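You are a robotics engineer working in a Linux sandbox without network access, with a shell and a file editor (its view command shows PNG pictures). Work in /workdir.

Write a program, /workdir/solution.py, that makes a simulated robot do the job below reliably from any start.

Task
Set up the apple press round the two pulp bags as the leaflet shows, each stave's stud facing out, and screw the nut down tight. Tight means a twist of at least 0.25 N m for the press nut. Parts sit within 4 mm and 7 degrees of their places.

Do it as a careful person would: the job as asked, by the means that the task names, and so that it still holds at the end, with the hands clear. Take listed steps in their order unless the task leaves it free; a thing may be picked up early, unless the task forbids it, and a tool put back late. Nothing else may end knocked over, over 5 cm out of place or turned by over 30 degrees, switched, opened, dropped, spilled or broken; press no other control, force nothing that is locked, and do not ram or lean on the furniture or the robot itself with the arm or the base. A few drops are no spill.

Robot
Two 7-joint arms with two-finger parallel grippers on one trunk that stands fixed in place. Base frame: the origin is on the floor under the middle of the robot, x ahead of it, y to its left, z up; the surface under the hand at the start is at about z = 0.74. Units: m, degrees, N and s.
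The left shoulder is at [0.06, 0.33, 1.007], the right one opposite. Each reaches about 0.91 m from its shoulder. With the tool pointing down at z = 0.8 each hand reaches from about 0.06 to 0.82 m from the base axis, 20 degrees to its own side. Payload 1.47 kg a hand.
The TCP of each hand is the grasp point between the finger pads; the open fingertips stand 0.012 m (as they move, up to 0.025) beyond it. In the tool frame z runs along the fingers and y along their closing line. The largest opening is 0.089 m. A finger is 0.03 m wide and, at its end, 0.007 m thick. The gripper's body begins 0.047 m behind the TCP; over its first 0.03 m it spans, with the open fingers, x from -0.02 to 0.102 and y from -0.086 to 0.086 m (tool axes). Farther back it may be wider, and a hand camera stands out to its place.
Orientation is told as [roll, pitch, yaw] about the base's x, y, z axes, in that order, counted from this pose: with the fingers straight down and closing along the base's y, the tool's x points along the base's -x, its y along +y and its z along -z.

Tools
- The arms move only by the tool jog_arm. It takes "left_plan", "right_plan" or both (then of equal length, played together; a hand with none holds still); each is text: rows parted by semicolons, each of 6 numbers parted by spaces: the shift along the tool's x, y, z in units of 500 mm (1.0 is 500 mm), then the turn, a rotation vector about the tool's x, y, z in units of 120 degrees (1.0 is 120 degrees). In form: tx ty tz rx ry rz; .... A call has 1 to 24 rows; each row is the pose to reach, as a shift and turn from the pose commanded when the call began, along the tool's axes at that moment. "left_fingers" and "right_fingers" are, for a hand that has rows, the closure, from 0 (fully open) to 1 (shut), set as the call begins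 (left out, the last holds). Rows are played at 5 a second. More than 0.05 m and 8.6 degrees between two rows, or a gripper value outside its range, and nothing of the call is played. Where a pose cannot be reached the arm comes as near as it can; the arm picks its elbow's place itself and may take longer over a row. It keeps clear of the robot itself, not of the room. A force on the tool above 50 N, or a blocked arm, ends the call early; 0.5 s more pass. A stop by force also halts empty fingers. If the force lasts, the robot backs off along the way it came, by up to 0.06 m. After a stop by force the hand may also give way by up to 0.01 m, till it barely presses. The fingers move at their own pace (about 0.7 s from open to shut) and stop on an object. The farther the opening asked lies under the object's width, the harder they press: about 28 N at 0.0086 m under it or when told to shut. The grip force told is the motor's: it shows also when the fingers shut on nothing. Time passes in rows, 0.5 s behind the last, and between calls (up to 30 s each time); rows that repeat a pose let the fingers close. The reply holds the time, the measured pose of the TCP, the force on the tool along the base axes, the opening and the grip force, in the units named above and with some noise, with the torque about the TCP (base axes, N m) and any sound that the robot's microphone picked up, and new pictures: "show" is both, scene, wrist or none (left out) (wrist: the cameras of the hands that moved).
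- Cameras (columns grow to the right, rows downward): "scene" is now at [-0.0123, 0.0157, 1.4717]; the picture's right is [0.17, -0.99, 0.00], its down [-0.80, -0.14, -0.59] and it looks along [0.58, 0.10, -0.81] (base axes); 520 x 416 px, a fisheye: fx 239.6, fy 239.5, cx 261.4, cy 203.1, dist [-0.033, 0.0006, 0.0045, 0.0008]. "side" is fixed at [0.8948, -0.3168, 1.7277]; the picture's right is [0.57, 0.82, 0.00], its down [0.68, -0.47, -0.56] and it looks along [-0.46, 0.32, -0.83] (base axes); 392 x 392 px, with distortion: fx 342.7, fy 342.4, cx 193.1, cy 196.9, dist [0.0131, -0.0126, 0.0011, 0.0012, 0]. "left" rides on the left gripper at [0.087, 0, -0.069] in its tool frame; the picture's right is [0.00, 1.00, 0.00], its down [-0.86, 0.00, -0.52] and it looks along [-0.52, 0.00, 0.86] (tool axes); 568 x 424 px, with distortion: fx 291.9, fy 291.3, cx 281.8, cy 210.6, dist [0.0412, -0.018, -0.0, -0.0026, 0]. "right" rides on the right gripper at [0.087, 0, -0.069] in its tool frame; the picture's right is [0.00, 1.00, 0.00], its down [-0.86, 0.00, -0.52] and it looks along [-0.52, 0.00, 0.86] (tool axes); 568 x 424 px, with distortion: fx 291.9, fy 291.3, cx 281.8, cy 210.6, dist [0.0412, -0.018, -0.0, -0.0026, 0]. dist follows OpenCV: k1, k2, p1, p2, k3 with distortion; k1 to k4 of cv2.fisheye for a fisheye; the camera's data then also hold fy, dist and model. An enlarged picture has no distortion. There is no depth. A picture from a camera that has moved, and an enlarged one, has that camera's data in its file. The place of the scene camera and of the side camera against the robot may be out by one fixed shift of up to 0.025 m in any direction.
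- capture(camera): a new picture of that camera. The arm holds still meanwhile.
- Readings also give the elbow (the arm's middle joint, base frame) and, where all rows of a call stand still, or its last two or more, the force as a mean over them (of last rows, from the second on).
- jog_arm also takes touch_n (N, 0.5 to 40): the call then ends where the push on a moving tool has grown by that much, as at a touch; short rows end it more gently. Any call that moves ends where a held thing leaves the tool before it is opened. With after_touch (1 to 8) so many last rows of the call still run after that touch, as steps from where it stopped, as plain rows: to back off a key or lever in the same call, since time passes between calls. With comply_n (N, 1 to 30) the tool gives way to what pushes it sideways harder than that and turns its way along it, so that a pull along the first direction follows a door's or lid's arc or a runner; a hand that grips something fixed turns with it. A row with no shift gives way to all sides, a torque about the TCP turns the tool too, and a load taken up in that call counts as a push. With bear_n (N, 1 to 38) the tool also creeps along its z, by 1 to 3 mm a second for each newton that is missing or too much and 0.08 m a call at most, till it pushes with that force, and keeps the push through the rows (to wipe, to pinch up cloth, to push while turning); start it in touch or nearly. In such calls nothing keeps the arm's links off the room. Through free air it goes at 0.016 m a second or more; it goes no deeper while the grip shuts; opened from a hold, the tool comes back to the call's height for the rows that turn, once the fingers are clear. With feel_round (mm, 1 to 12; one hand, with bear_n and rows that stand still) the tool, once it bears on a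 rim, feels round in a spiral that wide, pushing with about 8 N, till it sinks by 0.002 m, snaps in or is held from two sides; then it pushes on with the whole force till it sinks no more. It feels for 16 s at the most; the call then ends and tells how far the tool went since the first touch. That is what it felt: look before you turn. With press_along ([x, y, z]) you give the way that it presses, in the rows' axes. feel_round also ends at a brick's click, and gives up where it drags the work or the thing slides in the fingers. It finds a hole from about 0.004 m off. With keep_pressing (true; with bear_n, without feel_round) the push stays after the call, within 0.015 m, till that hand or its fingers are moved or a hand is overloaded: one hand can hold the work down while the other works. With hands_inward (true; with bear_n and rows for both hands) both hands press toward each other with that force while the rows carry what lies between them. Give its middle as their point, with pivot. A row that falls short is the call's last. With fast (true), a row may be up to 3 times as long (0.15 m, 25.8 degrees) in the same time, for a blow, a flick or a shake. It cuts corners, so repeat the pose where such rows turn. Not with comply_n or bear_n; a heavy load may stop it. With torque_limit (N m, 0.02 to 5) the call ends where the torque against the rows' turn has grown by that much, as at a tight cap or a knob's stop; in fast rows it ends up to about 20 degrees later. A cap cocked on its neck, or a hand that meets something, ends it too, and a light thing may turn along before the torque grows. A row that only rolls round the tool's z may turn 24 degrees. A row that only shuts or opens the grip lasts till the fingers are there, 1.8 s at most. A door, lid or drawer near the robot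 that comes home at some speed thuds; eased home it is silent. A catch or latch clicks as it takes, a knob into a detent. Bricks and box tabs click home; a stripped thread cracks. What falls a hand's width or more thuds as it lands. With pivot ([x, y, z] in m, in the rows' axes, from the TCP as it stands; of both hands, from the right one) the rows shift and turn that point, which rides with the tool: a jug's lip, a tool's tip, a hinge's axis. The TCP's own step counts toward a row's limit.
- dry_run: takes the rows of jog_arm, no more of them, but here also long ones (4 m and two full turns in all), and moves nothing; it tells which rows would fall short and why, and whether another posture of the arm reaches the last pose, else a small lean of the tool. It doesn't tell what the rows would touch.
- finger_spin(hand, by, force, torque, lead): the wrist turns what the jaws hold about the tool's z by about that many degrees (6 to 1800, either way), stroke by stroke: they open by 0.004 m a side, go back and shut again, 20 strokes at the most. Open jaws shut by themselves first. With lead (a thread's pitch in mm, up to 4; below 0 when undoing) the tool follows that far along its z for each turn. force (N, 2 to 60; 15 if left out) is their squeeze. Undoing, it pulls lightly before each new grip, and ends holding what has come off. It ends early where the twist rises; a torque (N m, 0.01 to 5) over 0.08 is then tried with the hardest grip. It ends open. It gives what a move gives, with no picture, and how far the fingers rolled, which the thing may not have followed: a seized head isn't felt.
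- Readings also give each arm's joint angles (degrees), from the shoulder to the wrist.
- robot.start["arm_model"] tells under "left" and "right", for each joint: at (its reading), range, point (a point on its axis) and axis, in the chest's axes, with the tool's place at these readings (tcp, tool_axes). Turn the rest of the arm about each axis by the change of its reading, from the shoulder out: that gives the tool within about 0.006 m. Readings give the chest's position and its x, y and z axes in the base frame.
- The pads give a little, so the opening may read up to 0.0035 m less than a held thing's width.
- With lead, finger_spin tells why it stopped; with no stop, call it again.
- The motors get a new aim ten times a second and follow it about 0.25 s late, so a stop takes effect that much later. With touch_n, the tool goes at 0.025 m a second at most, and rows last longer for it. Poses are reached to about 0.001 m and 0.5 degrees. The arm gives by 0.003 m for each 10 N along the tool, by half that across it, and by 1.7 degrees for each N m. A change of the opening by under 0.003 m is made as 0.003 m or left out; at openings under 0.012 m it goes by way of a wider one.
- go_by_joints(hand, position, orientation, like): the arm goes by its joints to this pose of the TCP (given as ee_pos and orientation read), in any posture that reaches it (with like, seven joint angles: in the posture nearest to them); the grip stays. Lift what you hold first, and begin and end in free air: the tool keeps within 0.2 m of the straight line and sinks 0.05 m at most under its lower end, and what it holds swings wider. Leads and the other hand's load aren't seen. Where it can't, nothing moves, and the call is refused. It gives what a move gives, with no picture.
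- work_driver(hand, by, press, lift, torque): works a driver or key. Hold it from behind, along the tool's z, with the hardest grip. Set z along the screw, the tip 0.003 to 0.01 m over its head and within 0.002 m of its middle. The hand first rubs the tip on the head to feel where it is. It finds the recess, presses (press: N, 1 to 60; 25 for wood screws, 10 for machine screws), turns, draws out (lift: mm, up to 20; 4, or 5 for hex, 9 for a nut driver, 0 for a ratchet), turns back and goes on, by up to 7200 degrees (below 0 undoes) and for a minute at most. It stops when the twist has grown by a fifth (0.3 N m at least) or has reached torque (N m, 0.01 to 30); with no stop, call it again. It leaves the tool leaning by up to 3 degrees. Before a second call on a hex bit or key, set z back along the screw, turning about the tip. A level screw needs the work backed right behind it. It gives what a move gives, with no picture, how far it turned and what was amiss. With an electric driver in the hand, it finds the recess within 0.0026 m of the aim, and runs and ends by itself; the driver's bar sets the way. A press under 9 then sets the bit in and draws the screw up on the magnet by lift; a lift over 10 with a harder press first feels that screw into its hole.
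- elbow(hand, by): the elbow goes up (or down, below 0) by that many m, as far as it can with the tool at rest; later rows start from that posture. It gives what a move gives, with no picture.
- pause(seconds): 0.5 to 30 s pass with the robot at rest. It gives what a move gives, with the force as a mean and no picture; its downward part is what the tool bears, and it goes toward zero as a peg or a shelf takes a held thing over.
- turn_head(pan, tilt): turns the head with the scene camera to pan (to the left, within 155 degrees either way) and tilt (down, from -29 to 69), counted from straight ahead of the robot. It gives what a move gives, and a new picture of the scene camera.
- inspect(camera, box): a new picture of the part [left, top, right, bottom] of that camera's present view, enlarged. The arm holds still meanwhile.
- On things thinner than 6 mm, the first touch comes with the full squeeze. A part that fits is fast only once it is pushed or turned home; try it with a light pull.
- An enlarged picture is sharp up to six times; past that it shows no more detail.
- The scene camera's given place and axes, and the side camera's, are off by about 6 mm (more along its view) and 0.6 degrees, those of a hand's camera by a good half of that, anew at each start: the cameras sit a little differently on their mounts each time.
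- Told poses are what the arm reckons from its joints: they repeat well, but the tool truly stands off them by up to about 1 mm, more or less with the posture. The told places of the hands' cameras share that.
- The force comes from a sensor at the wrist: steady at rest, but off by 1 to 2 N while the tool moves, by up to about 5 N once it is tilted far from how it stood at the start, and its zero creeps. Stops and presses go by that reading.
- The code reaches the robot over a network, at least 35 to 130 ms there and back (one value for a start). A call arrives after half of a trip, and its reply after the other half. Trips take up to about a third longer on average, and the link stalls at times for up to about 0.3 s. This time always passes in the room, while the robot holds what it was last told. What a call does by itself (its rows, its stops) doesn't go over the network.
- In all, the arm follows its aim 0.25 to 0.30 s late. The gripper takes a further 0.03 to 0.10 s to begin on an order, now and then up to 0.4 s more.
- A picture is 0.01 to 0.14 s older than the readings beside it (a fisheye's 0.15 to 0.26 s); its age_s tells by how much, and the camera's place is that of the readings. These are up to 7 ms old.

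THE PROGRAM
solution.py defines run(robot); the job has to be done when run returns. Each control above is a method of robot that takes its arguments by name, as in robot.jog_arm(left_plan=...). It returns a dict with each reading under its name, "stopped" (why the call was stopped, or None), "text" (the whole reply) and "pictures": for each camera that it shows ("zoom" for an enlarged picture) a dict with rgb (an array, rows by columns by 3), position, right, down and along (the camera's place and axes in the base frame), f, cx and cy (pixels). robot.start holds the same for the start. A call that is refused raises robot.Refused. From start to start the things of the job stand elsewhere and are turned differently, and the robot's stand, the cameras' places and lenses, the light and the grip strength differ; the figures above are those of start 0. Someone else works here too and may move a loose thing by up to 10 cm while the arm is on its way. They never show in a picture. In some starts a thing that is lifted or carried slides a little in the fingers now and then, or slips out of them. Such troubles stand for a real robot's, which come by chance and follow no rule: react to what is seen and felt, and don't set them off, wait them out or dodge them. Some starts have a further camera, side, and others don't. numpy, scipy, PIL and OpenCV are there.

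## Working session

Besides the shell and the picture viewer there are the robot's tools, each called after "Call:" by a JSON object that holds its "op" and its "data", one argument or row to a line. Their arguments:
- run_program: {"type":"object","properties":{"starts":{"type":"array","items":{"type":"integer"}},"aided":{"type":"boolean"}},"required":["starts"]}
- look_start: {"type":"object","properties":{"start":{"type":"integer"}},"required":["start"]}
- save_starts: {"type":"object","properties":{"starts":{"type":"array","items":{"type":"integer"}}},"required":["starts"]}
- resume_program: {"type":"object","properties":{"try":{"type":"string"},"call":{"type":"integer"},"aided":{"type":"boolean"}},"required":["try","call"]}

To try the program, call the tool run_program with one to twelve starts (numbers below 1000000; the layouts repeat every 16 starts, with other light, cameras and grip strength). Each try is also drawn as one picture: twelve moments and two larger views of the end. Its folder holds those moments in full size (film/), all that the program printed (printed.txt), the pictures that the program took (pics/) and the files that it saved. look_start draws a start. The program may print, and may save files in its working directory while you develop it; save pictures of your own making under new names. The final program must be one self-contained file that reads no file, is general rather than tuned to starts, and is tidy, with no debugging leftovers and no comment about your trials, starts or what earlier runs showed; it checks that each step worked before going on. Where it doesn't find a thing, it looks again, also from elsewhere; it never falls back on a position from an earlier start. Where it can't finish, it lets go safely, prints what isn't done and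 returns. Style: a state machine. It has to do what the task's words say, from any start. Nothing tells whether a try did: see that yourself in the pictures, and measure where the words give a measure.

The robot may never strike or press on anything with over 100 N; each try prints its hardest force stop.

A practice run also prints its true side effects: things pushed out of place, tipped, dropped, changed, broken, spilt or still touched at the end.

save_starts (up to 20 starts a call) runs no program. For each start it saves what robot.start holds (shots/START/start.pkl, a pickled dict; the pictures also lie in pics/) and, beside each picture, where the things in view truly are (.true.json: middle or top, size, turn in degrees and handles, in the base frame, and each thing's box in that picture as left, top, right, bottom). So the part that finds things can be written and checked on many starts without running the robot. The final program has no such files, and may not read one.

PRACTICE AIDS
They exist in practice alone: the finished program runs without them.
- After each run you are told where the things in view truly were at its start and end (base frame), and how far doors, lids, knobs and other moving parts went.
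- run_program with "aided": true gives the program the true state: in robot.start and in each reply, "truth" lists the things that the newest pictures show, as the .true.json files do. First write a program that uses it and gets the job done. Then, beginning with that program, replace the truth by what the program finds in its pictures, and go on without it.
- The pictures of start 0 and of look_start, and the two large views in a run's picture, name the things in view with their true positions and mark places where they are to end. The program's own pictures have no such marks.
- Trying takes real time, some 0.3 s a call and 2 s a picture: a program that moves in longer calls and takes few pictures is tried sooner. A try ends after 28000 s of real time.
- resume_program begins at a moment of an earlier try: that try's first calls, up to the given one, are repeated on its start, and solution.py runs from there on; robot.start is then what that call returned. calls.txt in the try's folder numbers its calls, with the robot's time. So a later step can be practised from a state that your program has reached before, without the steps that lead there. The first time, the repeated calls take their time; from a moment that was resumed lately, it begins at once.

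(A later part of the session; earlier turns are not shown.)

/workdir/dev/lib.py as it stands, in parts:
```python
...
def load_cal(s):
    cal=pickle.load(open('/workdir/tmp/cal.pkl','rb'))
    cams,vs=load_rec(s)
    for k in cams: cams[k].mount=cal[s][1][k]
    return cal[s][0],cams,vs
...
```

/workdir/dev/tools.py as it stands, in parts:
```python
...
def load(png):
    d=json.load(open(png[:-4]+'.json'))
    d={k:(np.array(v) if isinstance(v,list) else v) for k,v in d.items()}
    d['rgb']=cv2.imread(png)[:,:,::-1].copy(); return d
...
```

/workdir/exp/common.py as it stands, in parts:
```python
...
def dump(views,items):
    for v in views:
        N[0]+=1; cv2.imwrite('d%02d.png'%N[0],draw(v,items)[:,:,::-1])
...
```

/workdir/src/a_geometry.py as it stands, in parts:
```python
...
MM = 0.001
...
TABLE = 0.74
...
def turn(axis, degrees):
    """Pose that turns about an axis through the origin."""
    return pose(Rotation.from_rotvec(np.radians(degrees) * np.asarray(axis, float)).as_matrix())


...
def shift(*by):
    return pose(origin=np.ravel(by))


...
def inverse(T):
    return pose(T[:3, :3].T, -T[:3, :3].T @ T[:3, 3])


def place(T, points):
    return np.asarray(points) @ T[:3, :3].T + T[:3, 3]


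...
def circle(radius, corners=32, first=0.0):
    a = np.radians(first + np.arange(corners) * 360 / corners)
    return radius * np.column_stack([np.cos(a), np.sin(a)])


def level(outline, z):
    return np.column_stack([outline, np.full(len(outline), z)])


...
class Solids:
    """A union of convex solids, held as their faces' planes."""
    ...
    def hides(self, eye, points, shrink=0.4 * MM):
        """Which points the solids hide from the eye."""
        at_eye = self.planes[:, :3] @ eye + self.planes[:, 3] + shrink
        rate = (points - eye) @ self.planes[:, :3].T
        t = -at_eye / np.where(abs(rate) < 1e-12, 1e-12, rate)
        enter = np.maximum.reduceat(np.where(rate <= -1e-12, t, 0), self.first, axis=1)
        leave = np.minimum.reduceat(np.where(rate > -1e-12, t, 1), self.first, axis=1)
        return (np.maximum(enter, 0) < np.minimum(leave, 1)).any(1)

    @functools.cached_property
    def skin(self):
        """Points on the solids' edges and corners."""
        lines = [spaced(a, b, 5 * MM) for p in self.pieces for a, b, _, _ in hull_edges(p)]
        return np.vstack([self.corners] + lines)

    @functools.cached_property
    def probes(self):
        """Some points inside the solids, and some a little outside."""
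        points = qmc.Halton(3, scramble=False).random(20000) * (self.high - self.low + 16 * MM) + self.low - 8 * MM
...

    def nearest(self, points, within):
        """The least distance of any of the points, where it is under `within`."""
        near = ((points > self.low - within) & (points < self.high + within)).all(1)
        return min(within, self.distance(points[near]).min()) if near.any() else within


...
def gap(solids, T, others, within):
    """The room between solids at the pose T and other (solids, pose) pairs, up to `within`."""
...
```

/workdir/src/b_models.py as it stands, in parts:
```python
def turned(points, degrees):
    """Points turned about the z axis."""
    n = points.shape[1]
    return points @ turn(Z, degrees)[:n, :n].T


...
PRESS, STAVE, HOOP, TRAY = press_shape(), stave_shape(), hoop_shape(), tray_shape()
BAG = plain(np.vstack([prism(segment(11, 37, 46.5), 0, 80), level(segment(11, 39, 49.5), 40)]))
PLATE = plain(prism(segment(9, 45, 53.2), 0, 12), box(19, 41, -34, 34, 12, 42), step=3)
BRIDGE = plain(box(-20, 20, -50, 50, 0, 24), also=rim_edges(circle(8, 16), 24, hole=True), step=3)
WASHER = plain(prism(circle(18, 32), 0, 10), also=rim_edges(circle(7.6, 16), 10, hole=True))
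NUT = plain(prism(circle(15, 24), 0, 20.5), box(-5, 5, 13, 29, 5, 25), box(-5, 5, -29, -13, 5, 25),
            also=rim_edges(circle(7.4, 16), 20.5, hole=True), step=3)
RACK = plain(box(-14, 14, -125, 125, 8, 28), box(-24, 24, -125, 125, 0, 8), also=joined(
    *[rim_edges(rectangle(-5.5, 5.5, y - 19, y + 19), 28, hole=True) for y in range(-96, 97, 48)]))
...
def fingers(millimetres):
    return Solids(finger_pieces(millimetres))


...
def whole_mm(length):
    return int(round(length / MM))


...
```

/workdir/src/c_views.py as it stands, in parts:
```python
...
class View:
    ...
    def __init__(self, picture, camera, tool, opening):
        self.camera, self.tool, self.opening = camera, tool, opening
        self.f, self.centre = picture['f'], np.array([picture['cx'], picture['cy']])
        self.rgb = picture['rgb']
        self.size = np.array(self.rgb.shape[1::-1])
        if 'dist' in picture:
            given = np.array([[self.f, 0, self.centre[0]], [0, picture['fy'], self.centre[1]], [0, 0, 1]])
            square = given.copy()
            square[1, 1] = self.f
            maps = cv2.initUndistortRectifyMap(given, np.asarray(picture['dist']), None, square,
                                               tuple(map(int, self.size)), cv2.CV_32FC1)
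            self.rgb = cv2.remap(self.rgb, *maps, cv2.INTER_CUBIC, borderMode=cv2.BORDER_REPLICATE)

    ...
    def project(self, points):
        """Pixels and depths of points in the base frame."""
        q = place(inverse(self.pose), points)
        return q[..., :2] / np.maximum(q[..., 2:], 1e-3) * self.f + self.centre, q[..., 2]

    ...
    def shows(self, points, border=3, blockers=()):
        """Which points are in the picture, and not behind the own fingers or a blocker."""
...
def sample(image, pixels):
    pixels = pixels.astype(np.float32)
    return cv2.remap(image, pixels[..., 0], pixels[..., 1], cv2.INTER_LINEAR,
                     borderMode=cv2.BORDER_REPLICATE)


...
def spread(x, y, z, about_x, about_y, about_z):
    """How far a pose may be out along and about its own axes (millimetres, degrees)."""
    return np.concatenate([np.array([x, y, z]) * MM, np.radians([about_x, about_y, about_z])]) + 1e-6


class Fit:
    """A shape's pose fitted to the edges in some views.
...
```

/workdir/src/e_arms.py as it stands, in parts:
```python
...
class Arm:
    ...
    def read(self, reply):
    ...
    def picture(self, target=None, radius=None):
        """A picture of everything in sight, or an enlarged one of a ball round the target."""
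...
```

View /workdir/tmp/a.png

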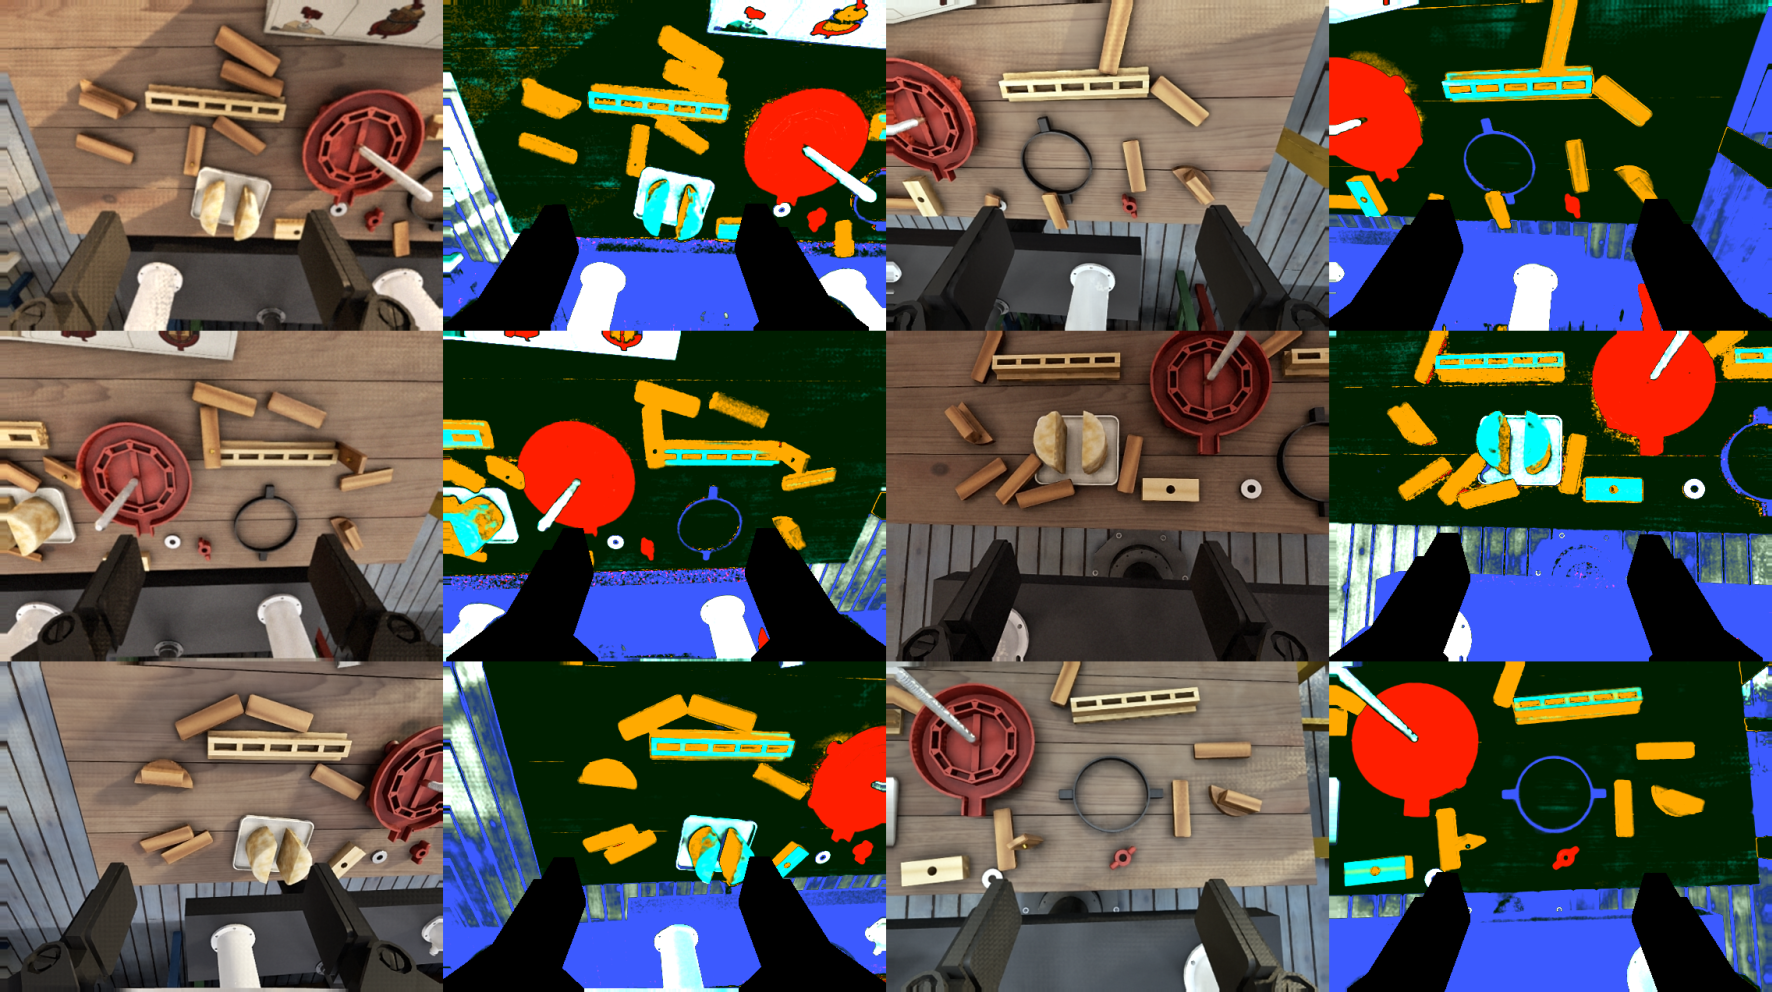

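```bash
cd /workdir && cat > src/d_search.py <<'EOF'


# ---------------------------------------------------------------- finding things by their colours

WOOD, PALE, RED, WHITE, GREY, IN_SIGHT = np.eye(6, dtype=np.float32)
CELL = 4 * MM


def tones(rgb):
    """Redness, yellowness and lightness on a log scale."""
    red, green, blue = np.moveaxis(np.log(np.maximum(rgb, 0) + 6), -1, 0)
    return np.stack([red - green, green - blue, (red + green + blue) / 3], -1)


def table_tone(views):
    """The commonest colour on the bench as these views show it."""
    spots = np.mgrid[0.3:0.7:0.01, -0.55:0.55:0.01, TABLE:TABLE + 0.5].reshape(3, -1).T
    found = np.vstack([tones(sample(v.smooth, v.project(spots[v.shows(spots)])[0][None])[0]) for v in views])
    tone = np.median(found, 0)
    for within in (0.12, 0.08):
        tone = np.median(found[np.linalg.norm((found - tone)[:, :2], axis=1) < within], 0)
    return tone.astype(np.float32)


def silhouette(view, solids, T, grow):
    mask = np.zeros(view.size[::-1], np.uint8)
    for piece in solids.pieces:
        corners, depth = view.project(place(T, piece))
        if (depth > 0.01).any():
            cv2.fillConvexPoly(mask, cv2.convexHull(corners[depth > 0.01].round().astype(np.int32)), 1)
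    return cv2.dilate(mask, np.ones((2 * grow + 1,) * 2)) > 0


def colours(view, known=()):
    """How much each pixel looks like each colour, leaving out the fingers and what known parts explain."""
    def ramp(x, start, end):
        return np.clip((x - start) / (end - start), 0, 1)
    red, yellow, light = np.moveaxis(tones(view.smooth) - view.camera.table_tone, -1, 0)
    maps = np.dstack([
        ramp(yellow, 0.06, 0.16) * ramp(red - 0.45 * yellow, -0.16, -0.09) * ramp(red - yellow, 0.2, 0.05),
        ramp(light, 0.15, 0.45) * ramp(red, 0.0, -0.07) * ramp(yellow, -0.16, -0.07),
        ramp(red - yellow, 0.15, 0.4), ramp(light, 0.1, 0.35) * ramp(yellow, -0.03, -0.11),
        ramp(red + yellow, -0.08, -0.22) * ramp(light, 0.2, 0.0), np.ones_like(red)]).astype(np.float32)
    maps[silhouette(view, fingers(whole_mm(view.opening)), view.tool, 4)] = 0
    for part in known:
        mask = silhouette(view, part.shape, part.pose, 1)
        maps[mask] *= np.clip(1 - maps[mask] @ (part.kind.colour > 0), 0, 1)[:, None]
    return maps


class Space:
    """A grid over a part of the bench that tells in what share of the views each cell has a colour."""

    def __init__(self, views, low, high, colour, known):
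        self.low = np.array([*low, TABLE])
        self.size = np.ceil(np.subtract(high, low) / CELL).astype(int)
        self.maps = [(view, colours(view, known) @ np.column_stack([colour, IN_SIGHT])) for view in views]
        self.layers = {}

    def layer(self, k):
        if k not in self.layers:
            grid = np.array([[0, CELL, self.low[0]], [CELL, 0, self.low[1]], [0, 0, TABLE + k * CELL], [0, 0, 1]])
            total = sum(cv2.warpPerspective(maps, view.lens @ inverse(view.pose)[:3] @ grid, self.size[::-1].tolist(),
                                            flags=cv2.INTER_LINEAR | cv2.WARP_INVERSE_MAP) for view, maps in self.maps)
            self.layers[k] = total[..., 0] / (total[..., 1] + 0.5)
        return self.layers[k]

    def likeness(self, shape, stance):
        """For each place of the shape's middle, how much more of the colour is inside it than round it."""
        edge = int(shape.radius / CELL) + 6
        middle = place(stance, shape.middle) * [1, 1, 0]
        total = 0
        for points, sign in zip(shape.probes, (1, -1)):
            cells = np.round((place(stance, points) - middle) / CELL).astype(int)
            cells = cells[cells[:, 2] >= 0]
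            part = np.zeros(self.size + 2 * edge, np.float32)
            for i, j, k in cells:
                part[edge - i:, edge - j:][:self.size[0], :self.size[1]] += self.layer(k)
            total = total + sign / len(cells) * part[edge:-edge, edge:-edge]
        return total

    def guesses(self, shape, stances):
        """The likeliest places for a shape in turn, each as its likeness and its likeliest poses."""
        maps = np.array([self.likeness(shape, stance) for stance in stances])
        best = maps.max(0)
        peaks = np.argwhere((best == ndimage.maximum_filter(best, 5)) & (best > 0.1))
        for peak in sorted(peaks, key=lambda peak: -best[tuple(peak)]):
            corner = np.maximum(peak - 2, 0)
            near = maps[:, corner[0]:peak[0] + 3, corner[1]:peak[1] + 3]
            poses = []
            for k in np.argsort(-near.max((1, 2)))[:4]:
                cell = corner + np.unravel_index(near[k].argmax(), near[k].shape)
                offset = cell * CELL - place(stances[k], shape.middle)[:2]
                poses.append(shift(self.low + [*offset, 0]) @ stances[k])
            yield best[tuple(peak)], poses


def best_views(views, point, count):
    """The views that show a point largest and nearest to their middle."""
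    def merit(view):
        x = place(inverse(view.pose), point)
        return view.f * x[2] / (x @ x)
    return sorted((view for view in views if view.shows(point[None])[0]), key=merit, reverse=True)[:count]
EOF
python3 - <<'EOF'
s=open('/workdir/src/c_views.py').read()
old=s[s.index("        if 'dist' in picture:"):s.index("            self.rgb = cv2.remap(self.rgb")]
s=s.replace(old,'''        self.lens = np.array([[self.f, 0, self.centre[0]], [0, self.f, self.centre[1]], [0, 0, 1]])
        if 'dist' in picture:
            given = self.lens.copy()
            given[1, 1] = picture['fy']
            maps = cv2.initUndistortRectifyMap(given, np.asarray(picture['dist']), None, self.lens,
                                               self.size.tolist(), cv2.CV_32FC1)
''')
open('/workdir/src/c_views.py','w').write(s)
EOF
cat > tmp/d2.py <<'EOF'
import sys; sys.path.insert(0,'/workdir/dev')
from lib import *
lab=pickle.load(open('tmp/lab.pkl','rb'))
class Kind:
    def __init__(s,name,shape,count,colour,stances,allowed): s.__dict__.update(locals())
class Part:
    def __init__(s,kind,T): s.kind,s.shape,s.pose=kind,kind.shape,T
def resting(shape,T,h=0): return shift(0,0,h-place(T,shape.corners)[:,2].min())@T
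def up(span,step,h=0): return [shift(0,0,h)@turn(Z,a) for a in np.arange(0,span,step)]
FLAT=spread(6,6,.5,.2,.2,8)
BOARD=Solids([STAVE.pieces[0]/MM])
st=[resting(BOARD,turn(Z,a)@turn(Y,90-s),h) for s,span,h in ((0,180,.003),(0,180,.016),(10,360,.002),(20,360,.002),(32,360,.002),(48,360,0),(70,360,0),(90,180,0)) for a in np.arange(0,span,7.5 if s<40 else 15)]
K=[Kind('press',PRESS,1,RED,up(360,12),FLAT),Kind('rack',RACK,2,PALE+.5*WOOD,up(180,4),FLAT),Kind('tray',TRAY,1,WHITE,up(180,6),FLAT),
   Kind('pulp bag',BAG,2,PALE+.6*WOOD,up(360,8,.004),FLAT),Kind('bridge block',BRIDGE,1,PALE+.3*WOOD,up(180,7.5),FLAT),Kind('press hoop',HOOP,1,GREY,up(180,6),FLAT),
   Kind('washer',WASHER,1,WHITE,up(1,1),FLAT),Kind('nut',NUT,1,RED,up(180,12),FLAT),Kind('half plate',PLATE,2,WOOD,up(360,10),FLAT),Kind('stave',STAVE,10,WOOD,st,spread(8,6,6,6,10,12))]
def bodies(ps): return [(p.shape,p.pose) for p in ps]
for s in map(int,sys.argv[1:]):
    P,cams,vs=load_cal(s); sv=[v for v in vs if v.tag=='survey']
    for c in cams.values(): c.table_tone=table_tone([v for v in sv if v.camera is c])
    known=[]; print('==',s)
    for k in K:
        t=time.time()
        sp=Space(sv,P[:2,3]+[-.34,-.68],P[:2,3]+[.28,.68],k.colour,known); cand=[]
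        for like,poses in itertools.islice(sp.guesses(k.shape,k.stances),2*k.count+3):
            ws=best_views(sv,place(poses[0],k.shape.middle),6)
            f=max((Fit(k.shape,T,ws,k.allowed,(6,4,2.5,1.5),bodies(known)) for T in poses),key=lambda f:f.quality)
            cand.append((like,f))
        out=[];n=0
        for like,f in sorted(cand,key=lambda c:-c[0]-c[1].quality):
            g=gap(k.shape,f.pose,bodies(known),.01); ok=g>-.003 and n<k.count
            tr=[T for nm,T in lab[s] if nm==k.name]
            e=min([np.linalg.norm(place(T,k.shape.middle*(k.name!='stave'))-place(f.pose,k.shape.middle*(k.name!='stave'))) for T in tr] or [0])
            if ok: known.append(Part(k,f.pose)); n+=1
            if ok or g>-.003 and len(out)<k.count+1: out.append('%s%.2f/%.2f%s'%('' if ok else '(',like,f.quality,' E%.0f'%(e*1000) if e>.002 else ''))
        print(k.name[:6],*out,'%.0fs'%(time.time()-t),end=' | ' if k.name!='half plate' else '\n')
    print()
    pickle.dump([(p.kind.name,p.pose) for p in known],open(f'tmp/det{s}.pkl','wb'))
EOF
export OMP_NUM_THREADS=1; (python3 tmp/d2.py 16 17 18 19 20 21 22 23 > tmp/o1 2>&1 & python3 tmp/d2.py 24 25 26 27 28 29 30 31 > tmp/o2 2>&1; wait); cat tmp/o1 tmp/o2
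```

```text
== 16
press 0.22/0.29 E31 2s | rack 0.31/0.82 0.29/0.79 (0.29/0.65 2s | tray 0.19/0.26 (0.20/0.24 0s | pulp b 0.23/0.42 E448 0.34/0.28 E140 (0.23/0.27 E22 1s | bridge 0.26/0.32 E522 (0.19/0.28 E178 1s | press  0.50/0.73 (0.24/0.16 E142 1s | washer 0.48/0.85 (0.33/0.26 0s | nut 0.57/0.73 (0.40/0.30 1s | half p 0.46/0.34 E364 0.47/0.29 E253 (0.47/0.28 E226 1s
stave 0.49/0.93 0.47/0.89 0.46/0.84 0.46/0.84 0.42/0.82 0.39/0.82 0.37/0.84 0.35/0.83 0.39/0.69 E6 0.35/0.73 E11 (0.33/0.69 E15 3s | 
== 17
press 0.20/0.29 E45 2s | rack 0.29/0.85 0.30/0.68 (0.27/0.67 1s | tray 0.14/0.16 (0.14/0.15 1s | pulp b 0.34/0.30 E159 0.23/0.30 E482 (0.22/0.30 E482 1s | bridge 0.24/0.30 E379 (0.24/0.28 E376 1s | press  0.40/0.72 (0.20/0.17 E181 1s | washer 0.47/0.87 (0.37/0.25 0s | nut 0.59/0.76 (0.46/0.31 1s | half p 0.41/0.86 0.47/0.31 E129 (0.41/0.27 E278 1s
stave 0.42/0.87 0.40/0.83 0.39/0.77 0.36/0.78 0.33/0.78 0.36/0.71 0.28/0.61 E10 0.29/0.59 E16 0.30/0.41 E125 0.29/0.27 E44 (0.26/0.28 E57 3s | 
== 18
press 0.19/0.27 E32 2s | rack 0.33/0.72 0.32/0.72 (0.28/0.69 1s | tray 0.20/0.30 (0.20/0.29 0s | pulp b 0.35/0.23 E147 0.28/0.29 E497 (0.26/0.25 E328 1s | bridge 0.22/0.37 E261 (0.22/0.32 E364 1s | press  0.49/0.65 1s | washer 0.48/0.73 (0.31/0.26 0s | nut 0.59/0.71 (0.35/0.28 1s | half p 0.47/0.30 E84 0.50/0.27 E109 (0.46/0.26 E166 1s
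stave 0.44/0.84 0.48/0.78 0.50/0.74 E2 0.47/0.76 0.38/0.84 0.38/0.76 0.41/0.69 0.37/0.67 0.33/0.62 E16 0.38/0.55 E101 (0.27/0.45 E92 3s | 
== 19
press 0.22/0.27 E29 2s | rack 0.28/0.75 0.30/0.66 (0.28/0.61 1s | tray 0.25/0.30 (0.23/0.25 0s | pulp b 0.30/0.37 E122 0.26/0.25 E28 (0.26/0.22 E18 1s | bridge 0.24/0.03 E652 1s | press  0.44/0.69 (0.25/0.21 E142 1s | washer 0.50/0.71 (0.35/0.29 0s | nut 0.60/0.68 (0.28/0.39 1s | half p 0.46/0.31 E98 0.47/0.28 E180 (0.49/0.25 E93 1s
stave 0.46/0.76 0.47/0.74 0.39/0.79 0.42/0.75 0.36/0.78 0.39/0.72 0.35/0.63 E9 0.36/0.59 E8 0.33/0.60 E98 0.30/0.46 E105 (0.26/0.38 E223 3s | 
== 20
press 0.20/0.27 E48 2s | rack 0.29/0.70 0.29/0.69 (0.29/0.65 1s | tray 0.21/0.24 (0.19/0.21 0s | pulp b 0.33/0.27 E144 0.24/0.26 E608 (0.22/0.25 E54 1s | bridge 0.32/0.34 E565 (0.26/0.36 E532 1s | press  0.46/0.70 (0.23/0.12 E203 1s | washer 0.46/0.78 (0.32/0.35 0s | nut 0.60/0.66 (0.32/0.51 1s | half p 0.44/0.31 E123 0.44/0.30 E161 (0.48/0.27 E332 1s
stave 0.46/0.84 0.38/0.86 E5 0.50/0.70 0.37/0.82 0.44/0.72 0.40/0.74 0.38/0.75 0.36/0.75 E5 0.31/0.50 E17 0.31/0.46 E135 (0.37/0.40 E135 3s | 
== 21
press 0.22/0.28 E29 2s | rack 0.31/0.79 0.25/0.84 (0.30/0.65 1s | tray 0.25/0.26 (0.21/0.29 0s | pulp b 0.34/0.34 E161 0.27/0.22 E23 (0.24/0.25 E316 1s | bridge 0.21/0.27 E145 (0.19/0.25 E186 1s | press  0.48/0.76 (0.22/0.13 E242 1s | washer 0.42/0.74 (0.39/0.22 0s | nut 0.64/0.72 (0.35/0.31 1s | half p 0.46/0.31 E291 0.48/0.27 E105 (0.46/0.27 E92 1s
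stave 0.47/0.83 0.46/0.83 0.44/0.80 0.44/0.80 0.41/0.80 0.41/0.76 0.35/0.82 0.40/0.77 0.25/0.69 E37 0.31/0.62 E104 (0.37/0.55 E23 3s | 
== 22
press 0.20/0.32 E29 2s | rack 0.27/0.84 0.29/0.81 (0.29/0.65 1s | tray 0.16/0.15 (0.16/0.10 1s | pulp b 0.30/0.25 E179 0.27/0.27 E8 (0.28/0.25 E19 1s | bridge 0.25/0.12 E491 1s | press  0.42/0.65 (0.22/0.12 E387 1s | washer 0.47/0.79 (0.33/0.34 0s | nut 0.60/0.71 (0.46/0.33 1s | half p 0.44/0.56 E6 0.45/0.29 E113 (0.46/0.27 E155 1s
stave 0.45/0.90 0.46/0.85 0.45/0.84 0.44/0.83 0.39/0.83 0.39/0.78 0.44/0.73 0.37/0.77 E11 0.38/0.75 0.37/0.61 E18 (0.27/0.52 E99 3s | 
== 23
press 0.21/0.28 E30 2s | rack 0.32/0.83 0.28/0.64 (0.28/0.62 1s | tray 0.17/0.16 (0.16/0.11 1s | pulp b 0.28/0.38 E303 0.26/0.36 E286 (0.28/0.23 E103 1s | bridge 0.42/0.88 (0.17/0.25 E316 1s | press  0.49/0.80 (0.23/0.15 E142 1s | washer 0.46/0.83 (0.38/0.26 0s | nut 0.60/0.77 (0.37/0.60 1s | half p 0.49/0.36 E286 0.48/0.30 E143 (0.47/0.31 E185 1s
stave 0.45/0.93 0.47/0.88 0.47/0.87 0.49/0.85 0.32/0.86 0.37/0.77 0.45/0.63 0.33/0.67 E156 0.31/0.62 E41 0.28/0.49 E116 (0.29/0.39 E55 2s | 
== 24
press 0.21/0.30 E30 2s | rack 0.29/0.71 0.27/0.64 (0.30/0.58 1s | tray 0.15/0.16 (0.16/0.12 1s | pulp b 0.27/0.44 E341 0.35/0.26 E154 (0.22/0.29 E430 1s | bridge 0.23/0.59 E397 (0.24/0.33 E451 1s | press  0.41/0.72 1s | washer 0.49/0.77 (0.28/0.28 0s | nut 0.60/0.71 (0.40/0.29 1s | half p 0.46/0.82 0.51/0.30 E129 (0.43/0.33 E174 1s
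stave 0.45/0.92 0.43/0.80 E2 0.41/0.68 E6 0.40/0.67 E4 0.35/0.68 E3 0.32/0.68 E3 0.32/0.67 E19 0.33/0.60 E32 0.35/0.53 E2 0.28/0.52 E85 (0.30/0.49 E5 3s | 
== 25
press 0.22/0.30 E31 2s | rack 0.28/0.84 0.28/0.73 (0.26/0.72 1s | tray 0.21/0.38 (0.22/0.32 0s | pulp b 0.23/0.31 E4 0.24/0.27 E158 (0.23/0.23 E453 1s | bridge 0.24/0.42 E449 (0.22/0.42 E452 1s | press  0.44/0.77 (0.27/0.14 E416 1s | washer 0.39/0.31 (0.39/0.26 0s | nut 0.60/0.76 (0.29/0.42 1s | half p 0.46/0.41 E358 0.46/0.30 E319 (0.48/0.27 E92 1s
stave 0.50/0.85 0.45/0.86 0.42/0.87 0.42/0.86 0.45/0.81 0.40/0.85 0.34/0.85 E3 0.35/0.84 0.40/0.79 0.27/0.66 E26 (0.32/0.60 E126 3s | 
== 26
press 0.23/0.27 E28 2s | rack 0.36/0.78 0.26/0.79 (0.34/0.64 1s | tray 0.22/0.23 (0.21/0.22 0s | pulp b 0.26/0.28 E16 0.31/0.20 E151 (0.23/0.24 E12 1s | bridge 1s | press  0.39/0.73 (0.24/0.13 E384 1s | washer 0.45/0.78 (0.37/0.41 0s | nut 0.58/0.75 (0.38/0.27 1s | half p 0.46/0.31 E171 0.46/0.28 E211 (0.44/0.26 E303 1s
stave 0.46/0.86 0.43/0.85 0.44/0.82 0.41/0.82 0.43/0.79 0.37/0.78 0.41/0.72 0.38/0.75 0.31/0.65 E17 0.31/0.60 E26 (0.27/0.57 E29 3s | 
== 27
press 0.21/0.29 E30 2s | rack 0.27/0.85 0.27/0.84 (0.25/0.74 1s | tray 0.15/0.20 (0.15/0.18 0s | pulp b 0.28/0.25 E134 0.23/0.28 E22 (0.23/0.26 E17 1s | bridge 0.26/0.26 E230 1s | press  0.47/0.69 (0.22/0.15 E278 1s | washer 0.48/0.83 (0.29/0.27 0s | nut 0.61/0.74 (0.34/0.32 1s | half p 0.45/0.83 0.47/0.30 E188 (0.43/0.28 E308 1s
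stave 0.47/0.92 0.44/0.92 0.45/0.85 0.42/0.83 0.42/0.82 0.44/0.79 0.39/0.85 0.39/0.84 0.40/0.81 0.35/0.69 E16 (0.33/0.57 E16 3s | 
== 28
press 0.21/0.28 E29 2s | rack 0.35/0.77 0.28/0.69 (0.33/0.57 1s | tray 0.21/0.30 (0.24/0.21 0s | pulp b 0.37/0.35 E184 0.36/0.34 E185 (0.22/0.28 E8 1s | bridge 0.17/0.16 E497 1s | press  0.49/0.71 (0.22/0.13 E266 1s | washer 0.47/0.77 (0.33/0.26 0s | nut 0.60/0.73 (0.37/0.32 1s | half p 0.46/0.78 0.46/0.40 E122 (0.46/0.30 E324 1s
stave 0.46/0.82 0.45/0.82 0.44/0.82 0.38/0.76 0.47/0.65 0.30/0.77 0.41/0.58 0.34/0.60 E22 0.32/0.53 E24 0.27/0.54 E241 (0.32/0.49 E136 3s | 
== 29
press 0.20/0.28 E25 2s | rack 0.30/0.80 0.29/0.81 (0.29/0.70 1s | tray 0.18/0.26 (0.19/0.20 0s | pulp b 0.22/0.78 0.36/0.35 E152 (0.23/0.22 E534 1s | bridge 0.19/0.32 E443 (0.16/0.30 E442 1s | press  0.24/0.18 E163 (0.24/0.16 E142 1s | washer 0.48/0.77 (0.39/0.28 0s | nut 0.59/0.77 (0.40/0.27 1s | half p 0.46/0.33 E256 0.49/0.29 E179 (0.47/0.27 E392 1s
stave 0.51/0.83 0.45/0.89 E4 0.40/0.83 0.45/0.78 0.38/0.85 0.40/0.76 0.41/0.69 0.29/0.67 E13 0.37/0.57 E260 0.27/0.58 E16 (0.28/0.51 E29 3s | 
== 30
press 0.20/0.28 E48 2s | rack 0.30/0.81 0.30/0.67 (0.30/0.64 1s | tray 0.24/0.35 (0.23/0.22 0s | pulp b 0.21/0.27 E185 0.27/0.20 E178 (0.22/0.18 E24 1s | bridge 0.23/0.34 E352 1s | press  0.50/0.73 1s | washer 0.48/0.83 (0.34/0.33 0s | nut 0.59/0.77 (0.29/0.29 1s | half p 0.46/0.31 E199 0.46/0.28 E168 (0.44/0.26 E249 1s
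stave 0.48/0.87 0.43/0.84 0.43/0.83 0.41/0.80 0.42/0.78 0.38/0.82 0.27/0.57 E165 0.27/0.58 E97 0.27/0.58 E157 0.29/0.39 E124 (0.26/0.28 E141 3s | 
== 31
press 0.20/0.28 E46 2s | rack 0.27/0.77 0.25/0.79 (0.24/0.63 1s | tray 0.11/0.27 (0.12/0.22 1s | pulp b 0.27/0.37 E575 0.29/0.26 E131 (0.24/0.26 E371 1s | bridge 0.20/0.25 E248 1s | press  0.47/0.65 (0.22/0.09 E340 1s | washer 0.46/0.83 (0.24/0.21 0s | nut 0.60/0.68 (0.38/0.24 1s | half p 0.49/0.25 E375 0.49/0.24 E88 (0.46/0.27 E84 1s
stave 0.49/0.78 0.48/0.78 0.41/0.77 0.45/0.71 0.41/0.69 E4 0.36/0.71 0.36/0.60 E25 0.36/0.56 E24 0.38/0.54 E98 0.30/0.49 E99 (0.29/0.50 E98 2s | 
```

```bash
cd /workdir && python3 - <<'EOF'
s=open('/workdir/src/a_geometry.py').read()
i=s.index("    @functools.cached_property\n    def probes"); j=s.index("    def nearest(self")
s=s[:i]+s[j:]
open('/workdir/src/a_geometry.py','w').write(s)
s=open('/workdir/src/d_search.py').read()
i=s.index("    def likeness(self"); j=s.index("        best = maps.max(0)")
s=s[:i]+'''    def likeness(self, inside, outside):
        """For each place on the bench, how full of the colour the inside probes are and how free the others."""
        edge = int(abs(np.vstack([inside, outside])).max() / CELL) + 2
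        shares = np.zeros((2, *self.size + 2 * edge), np.float32)
        for share, points in zip(shares, (inside, outside)):
            for i, j, k in np.round(points / CELL).astype(int):
                share[edge - i:, edge - j:][:self.size[0], :self.size[1]] += self.layer(k)
            share /= len(points)
        return (shares[0] ** 2 * (1 - shares[1]))[edge:-edge, edge:-edge]

    def guesses(self, shape, rests):
        """The likeliest places for a shape in turn, each as its likeness and its likeliest poses."""
        stances = [turn(Z, yaw) @ rest.pose for rest in rests for yaw in rest.yaws]
        maps = np.array([self.likeness(*(turned(points, yaw) for points in rest.probes))
                         for rest in rests for yaw in rest.yaws])
'''+s[j:]
s=s.replace('''                offset = cell * CELL - place(stances[k], shape.middle)[:2]
                poses.append(shift(self.low + [*offset, 0]) @ stances[k])
''','''                poses.append(shift(self.low + [*cell * CELL, 0]) @ stances[k])
''').replace("def guesses(self, shape, rests)","def guesses(self, rests)")
s=s.replace('''class Space:''','''class Rest:
    """A way for a shape to lie over the origin at some height, and the turns to try it in."""

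    def __init__(self, shape, span, step, tipped=np.eye(4), height=0.0):
        middle, lowest = place(tipped, shape.middle), place(tipped, shape.corners)[:, 2].min()
        self.shape, self.pose = shape, shift(-middle[0], -middle[1], height - lowest) @ tipped
        self.yaws = np.arange(0, span, step)

    @functools.cached_property
    def probes(self):
        """Some points inside the shape, and some a little outside that it seldom covers from above."""
        shape, back = self.shape, inverse(self.pose)
        points = qmc.Halton(3, scramble=False).random(20000) * (shape.high - shape.low + 16 * MM) + shape.low - 8 * MM
        points = points[place(self.pose, points)[:, 2] > 0]
        distance = shape.distance(points)
        outside = points[(distance > 3 * MM) & (distance < 8 * MM)][:600]
        eyes = place(back, level(circle(0.25, 8, 22), 0.45))
        covered = np.mean([shape.hides(eye, outside) | shape.hides(eye, 2 * outside - eye) for eye in eyes], 0)
        return place(self.pose, points[distance < -0.5 * MM][:48]), place(self.pose, outside[covered < 0.55][:64])


class Space:''')
s=s.replace("shape.hides(eye, outside) | shape.hides(eye, 2 * outside - eye)","shape.hides(eye, 2 * outside - eye)")
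open('/workdir/src/d_search.py','w').write(s)
s=open('tmp/d2.py').read()
i=s.index("def resting"); j=s.index("def bodies")
s=s[:i]+'''FLAT=spread(6,6,.5,.2,.2,8)
BOARD=Solids([STAVE.pieces[0]/MM])
st=[Rest(BOARD,span,7.5 if s<40 else 15,turn(Y,90-s),h) for s,span,h in ((0,180,.003),(0,180,.016),(10,360,.002),(20,360,.002),(32,360,.002),(48,360,0),(70,360,0),(90,180,0))]
def K_(n,sh,c,col,span,step,h=0): return Kind(n,sh,c,col,[Rest(sh,span,step,height=h)],FLAT)
K=[K_('press',PRESS,1,RED,360,12),K_('rack',RACK,2,PALE+.7*WOOD,180,4),K_('pulp bag',BAG,2,PALE+.8*WOOD,360,8,.004),K_('tray',TRAY,1,WHITE,180,6),
   K_('bridge block',BRIDGE,1,PALE+.5*WOOD,180,7.5),K_('press hoop',HOOP,1,GREY,180,6),
   K_('washer',WASHER,1,WHITE,1,1),K_('nut',NUT,1,RED,180,12),K_('half plate',PLATE,2,WOOD,360,10),Kind('stave',STAVE,10,WOOD,st,spread(8,6,6,6,10,12))]
'''+s[j:]
s=s.replace("sp.guesses(k.shape,k.stances)","sp.guesses(k.stances)")
open('tmp/d2.py','w').write(s)
EOF
export OMP_NUM_THREADS=1; (python3 tmp/d2.py 16 17 18 19  > tmp/o1 2>&1 & python3 tmp/d2.py 24 25 28 29 > tmp/o2 2>&1; wait); cat tmp/o1 tmp/o2
```

```text
== 16
press 0.49/0.91 E20 2s | rack 0.37/0.82 0.34/0.70 (0.25/0.60 1s | pulp b 0.30/0.79 0.29/0.79 (0.31/0.33 E139 1s | tray 0.12/0.19 (0.11/0.16 1s | bridge 0.45/0.88 (0.22/0.27 E123 1s | press  0.37/0.73 (0.27/0.15 E220 1s | washer 0.40/0.85 (0.40/0.30 0s | nut 0.55/0.73 (0.14/0.33 0s | half p 0.52/0.85 0.46/0.85 (0.46/0.31 E96 1s
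stave 0.55/0.94 0.55/0.93 0.59/0.89 0.55/0.88 0.49/0.90 0.55/0.82 0.52/0.84 0.46/0.87 0.54/0.78 0.47/0.82 (0.45/0.67 E10 3s | 
== 17
press 0.48/0.70 E14 2s | rack 0.32/0.85 0.31/0.74 (0.33/0.68 1s | pulp b 0.29/0.73 0.26/0.74 (0.25/0.74 1s | tray 0.16/0.60 (0.14/0.37 1s | bridge 0.48/0.82 (0.26/0.43 E381 1s | press  0.24/0.72 (0.15/0.15 E251 1s | washer 0.41/0.87 (0.26/0.25 0s | nut 0.57/0.76 (0.13/0.30 0s | half p 0.51/0.86 0.48/0.83 (0.45/0.31 E129 1s
stave 0.57/0.85 0.55/0.83 0.48/0.88 0.49/0.87 0.52/0.80 0.49/0.78 0.44/0.82 0.47/0.76 0.41/0.78 0.40/0.77 (0.23/0.53 E85 3s | 
== 18
press 0.49/0.82 E21 2s | rack 0.35/0.79 0.35/0.69 (0.39/0.64 1s | pulp b 0.30/0.46 E4 0.29/0.27 E17 (0.31/0.24 E148 1s | tray 0.18/0.34 (0.17/0.35 0s | bridge 0.51/0.82 (0.29/0.36 E342 1s | press  0.36/0.65 (0.28/0.13 E250 1s | washer 0.42/0.74 (0.41/0.28 0s | nut 0.57/0.71 (0.14/0.33 1s | half p 0.54/0.86 0.46/0.29 E139 (0.47/0.28 E130 1s
stave 0.57/0.88 0.55/0.87 0.51/0.84 0.58/0.77 0.58/0.75 E2 0.52/0.76 0.51/0.74 0.44/0.71 0.37/0.46 E57 0.36/0.46 E57 (0.34/0.31 E64 3s | 
== 19
press 0.44/0.76 2s | rack 0.34/0.76 0.35/0.75 (0.32/0.60 1s | pulp b 0.30/0.62 0.33/0.35 E144 (0.29/0.24 E10 1s | tray 0.22/0.27 (0.21/0.25 1s | bridge 0.22/0.34 E498 (0.22/0.27 E144 1s | press  0.29/0.69 (0.23/0.16 E164 1s | washer 0.46/0.71 (0.41/0.30 0s | nut 0.58/0.68 (0.14/0.31 1s | half p 0.48/0.78 0.53/0.73 (0.51/0.24 E170 1s
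stave 0.55/0.77 0.53/0.77 0.57/0.72 0.55/0.74 0.51/0.75 0.47/0.79 0.44/0.78 0.48/0.72 0.36/0.58 E17 0.16/0.38 E161 (0.19/0.31 E215 3s | 
== 24
press 0.46/0.86 E15 1s | rack 0.35/0.71 0.33/0.70 (0.30/0.63 1s | pulp b 0.25/0.69 E2 0.26/0.66 E2 (0.31/0.27 E160 1s | tray 0.12/0.62 0s | bridge 0.47/0.80 E2 (0.17/0.44 E396 0s | press  0.28/0.72 (0.18/0.16 E192 1s | washer 0.44/0.77 (0.29/0.17 0s | nut 0.60/0.71 (0.14/0.54 0s | half p 0.53/0.82 0.49/0.69 E2 (0.52/0.30 E129 1s
stave 0.54/0.92 0.52/0.83 E2 0.54/0.78 0.42/0.88 0.48/0.74 E2 0.48/0.71 E3 0.51/0.69 E5 0.48/0.67 E4 0.47/0.64 E3 0.31/0.72 E32 3s | 
== 25
press 0.46/0.90 E20 2s | rack 0.31/0.85 0.32/0.84 (0.31/0.74 1s | pulp b 0.29/0.83 0.30/0.77 (0.28/0.76 1s | tray 0.20/0.71 (0.13/0.35 1s | bridge 0.44/0.90 (0.28/0.34 E38 1s | press  0.30/0.77 (0.24/0.18 E240 1s | washer 0.35/0.13 (0.30/0.17 0s | nut 0.57/0.76 (0.11/0.42 0s | half p 0.46/0.90 0.48/0.31 E349 (0.46/0.30 E322 1s
stave 0.57/0.86 0.57/0.85 0.53/0.86 0.56/0.83 0.52/0.87 0.50/0.87 0.44/0.91 0.52/0.81 0.48/0.79 0.38/0.47 E82 (0.15/0.34 E54 3s | 
== 28
press 0.44/0.88 2s | rack 0.37/0.77 0.34/0.67 (0.33/0.66 1s | pulp b 0.32/0.77 0.32/0.73 (0.29/0.73 1s | tray 0.19/0.65 (0.15/0.33 1s | bridge 0.49/0.82 (0.29/0.43 E389 1s | press  0.35/0.71 (0.20/0.20 E142 1s | washer 0.42/0.77 (0.31/0.21 0s | nut 0.58/0.73 0s | half p 0.54/0.78 0.44/0.41 E122 (0.46/0.32 E421 1s
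stave 0.53/0.82 0.50/0.83 0.49/0.76 0.56/0.66 0.45/0.77 0.54/0.65 0.37/0.78 0.35/0.71 E13 0.36/0.48 E136 0.34/0.34 E62 3s | 
== 29
press 0.50/0.89 E8 2s | rack 0.35/0.81 0.33/0.81 (0.34/0.70 1s | pulp b 0.30/0.78 0.30/0.75 (0.35/0.35 E152 1s | tray 0.19/0.64 (0.16/0.57 1s | bridge 0.45/0.84 (0.16/0.36 E376 1s | press  0.24/0.14 E475 (0.24/0.12 E187 1s | washer 0.41/0.80 (0.33/0.25 0s | nut 0.57/0.76 (0.15/0.32 0s | half p 0.48/0.87 0.51/0.83 (0.49/0.33 E374 1s
stave 0.55/0.89 E4 0.56/0.87 0.60/0.83 0.55/0.82 0.50/0.83 0.48/0.80 0.51/0.76 0.44/0.80 0.45/0.79 0.47/0.76 (0.42/0.66 E9 3s | 
```

```bash
cd /workdir && cat runs/011_start0/printed.txt | cut -c1-200; cat runs/011_start0/calls.txt | cut -c1-110 | sed -n 1,200p | tail -48; python3 -c "
import pickle
s=pickle.load(open('shots/0/start.pkl','rb')); print(s.keys()); print(s['arm_model']['left']['range'], s['arm_model']['right']['range'])"
```

```text
room [np.float64(0.0023802053433853807), np.float64(0.0023802053433853807), np.float64(0.002380205343385426), np.float64(0.002380205343385426)]
bag [ 0.86 -1.57 -0.02  0.    0.01 -0.06] 0.6393
t False [-0.4  0.1  0.4]
grip 0.0371 10.3 [0.2 0.2 0.2]
lift 0.0371 10.4 [ 0.   0.2 -2. ] [-0.01 -0.07  0.  ]
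in hand [ 1.09  0.44 -0.87 -1.79 -0.26 -0.11] 0.706 [ 0.7367  1.1594  0.7142 10.5345  8.318  13.9082]
t True [ 0.17 -0.93 -0.36 -0.18 -0.06 -0.24] [ 0.   0.3 -1.8]
seated [-0.28 -0.91 -1.01  0.2   0.37  0.22] 0.6382
room [np.float64(0.0023802053433854293), np.float64(0.0023802053433854293), np.float64(0.0023802053433853772), np.float64(0.0023802053433853772)]
bag [ 0.45  1.43 -0.03 -0.    0.    0.39] 0.618
t False [0.1 0.2 0.1]
grip 0.0371 27.7 [0.5 0.4 0.1]
lift 0.0371 27.6 [ 0.1  0.3 -2. ] [-0.04 -0.06  0.  ]
in hand [ 0.95 -1.23  0.37  0.84  0.74  0.36] 0.6725 [ 0.7938  1.1601  0.7272  7.9341  8.6998 13.1056]
t True [ 0.47 -0.67  1.02 -0.27 -0.03 -0.01] [-0.1  0.3 -2. ]
seated [-0.3   0.76 -0.9  -0.21  0.51 -1.22] 0.6692
stave [ 0.5965 -0.2881  0.75  ] [0.1007 0.9917 0.0804] [ 0.015   0.0793 -0.9967] 0.9803 255 [ 0.6633  0.3707  0.4021  2.2641  8.2438 15.4778]
t False [-0.53  0.23  0.   -0.22  0.09  0.1 ] [0.3 0.1 0. ]
grip 0.03 25.4 [ 0.2 -0.1  0.1]
lift 0.03 25.9 [ 0.2 -0.2 -0.5]
seat costs [0.9415 0.6925 0.3694 0.3816]
hand-over 1 1 11 2 0.3206 0.1706 0.3128 [ 0.5032  0.7838 -0.3638] [-0.3932 -0.1708 -0.9035] 0.0149
in A [ 0.75 -0.1  -0.38  0.11  0.4  -0.3 ] 0.8828 94 [ 0.5248  0.822   0.9098 12.3667  3.3626 10.0766]
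t False [ 0.58  0.41 -0.19  0.03  0.21 -0.2 ] [-0.3  0.2  0.1] [ 0.2 -0.1 -0.2]
grip 0.0101 28.2 [0.3 0.7 0.1] [-0.1 -0.5  0. ]
free 0.0101 [-0.3  0.3  0. ]
in B [-0.22  0.31 -0.06 -0.17 -0.28  0.04] 0.9431 153 [ 0.4206  0.4493  0.4623  4.2336  3.8052 15.6649]
hover [-0.03 -0.17  0.06  0.02  0.16 -0.01] 0.98 56 [ 0.4993  0.8483  0.9178 23.6209  4.6105 16.9247]
press [-0.35  0.1  -0.07  0.    0.   -0.15] 0.9375 149
t True [ 0.27  0.04  0.08 -0.04 -0.27  0.07] [0.2 0.7 0.3] [0.04 0.07 0.01]
rest [ 0.24 -0.05  0.08 -0.04 -0.27  0.07] [0.2 0.5 0.3] [0.04 0.05 0.  ]
seated [-0.12 -0.15 -0.02 -0.32 -0.04 -0.05] 0.9219 108
stave [0.5006 0.5142 0.7503] [0.7597 0.646  0.0746] [ 0.0558  0.0495 -0.9972] 0.9849 191 [ 0.6668  0.3804  0.4047  2.5081  9.9008 23.559 ]
t False [ 0.44  0.14 -0.16  0.33  0.12 -0.32] [ 0.4  0.  -0.1]
grip 0.03 24.6 [0.5 0.  0. ]
lift 0.03 25.5 [ 0.1  0.1 -0.1]
seat costs [0.3629    inf 0.7645    inf]
hand-over 0 1 0 0 0.4003 0.3322 0.4183 [ 0.459  -0.7833 -0.4191] [ 0.2049  0.5531 -0.8075] 0.0181
in A [ 0.02 -0.21  0.02  0.04  0.92 -0.02] 0.7579 132 [ 0.8852  0.3849  0.5646  4.5772 17.4925 13.0221]
t False [ 0.14 -0.93 -0.09  0.3   0.04  0.3 ] [-0.1  0.1  0. ] [ 0.7  1.3 -1. ]
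grip 0.0101 28.2 [ 1.1 -1.8  0. ] [-0.3  3.1  0.3]
free 0.0101 [0.2 0.  0. ]
in B [-0.   -0.4   0.7  -0.24 -0.02 -0.04] 0.953 77 [ 0.7234  0.5099  0.7533  4.2155 12.1399 16.3284]
Traceback (most recent call last):
  File "solution.py", line 904, in run
    stave_cycle(b,L,R,press,lying(.501,.514,130),9)
    ~~~~~~~~~~~^^^^^^^^^^^^^^^^^^^^^^^^^^^^^^^^^^^^
  File "solution.py", line 866, in stave_cycle
    g=raised(seat,.024)@inverse(B.hold); B.travel([g]); B.settle(g)
                                         ~~~~~~~~^^^^^
  File "solution.py", line 795, in travel
    raise Setback(f'the {self.side} arm has no clear way')
<run_path>.Setback: the right arm has no clear way
56 87.0 s go_by_joints
57 88.7 s jog_arm
58 88.8 s inspect
59 88.9 s inspect
60 90.6 s jog_arm
61 92.7 s jog_arm
62 93.8 s jog_arm
63 94.8 s jog_arm
64 96.7 s jog_arm
65 96.9 s inspect
66 97.1 s inspect
67 100.0 s go_by_joints
68 101.7 s go_by_joints
69 103.2 s go_by_joints
70 105.0 s jog_arm
71 106.2 s jog_arm
72 107.2 s jog_arm
73 108.3 s jog_arm
74 108.5 s inspect
75 111.3 s jog_arm
76 112.4 s pause
77 113.5 s jog_arm
78 115.4 s jog_arm
79 115.5 s inspect
80 117.0 s jog_arm
81 119.7 s go_by_joints
82 121.7 s go_by_joints
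83 121.8 s inspect
84 124.1 s go_by_joints
85 124.3 s inspect
86 126.2 s go_by_joints
87 127.9 s jog_arm
88 129.4 s jog_arm
89 130.5 s jog_arm
90 132.4 s jog_arm
91 134.8 s go_by_joints
92 136.4 s go_by_joints
93 138.5 s go_by_joints
94 138.7 s inspect
95 138.8 s inspect
96 140.5 s jog_arm
97 142.6 s jog_arm
98 143.7 s jog_arm
99 144.8 s jog_arm
100 146.7 s jog_arm
101 146.8 s inspect
102 147.0 s inspect
103 149.9 s go_by_joints
dict_keys(['stopped', 'text', 't', 'left_ee_pos', 'left_orientation', 'left_contact_force', 'left_moment', 'left_opening', 'left_gripper_force', 'left_joint angles', 'left_elbow', 'right_ee_pos', 'right_orientation', 'right_contact_force', 'right_moment', 'right_opening', 'right_gripper_force', 'right_joint angles', 'right_elbow', 'chest position', 'chest axes', 'head pan, tilt', 'pictures', 'arm_model'])
[[-175.0, 175.0], [-116.0, 118.0], [-175.0, 175.0], [-3.0, 181.0], [-175.0, 175.0], [-95.0, 178.0], [-175.0, 175.0]] [[-175.0, 175.0], [-116.0, 118.0], [-175.0, 175.0], [-3.0, 181.0], [-175.0, 175.0], [-95.0, 178.0], [-175.0, 175.0]]
```

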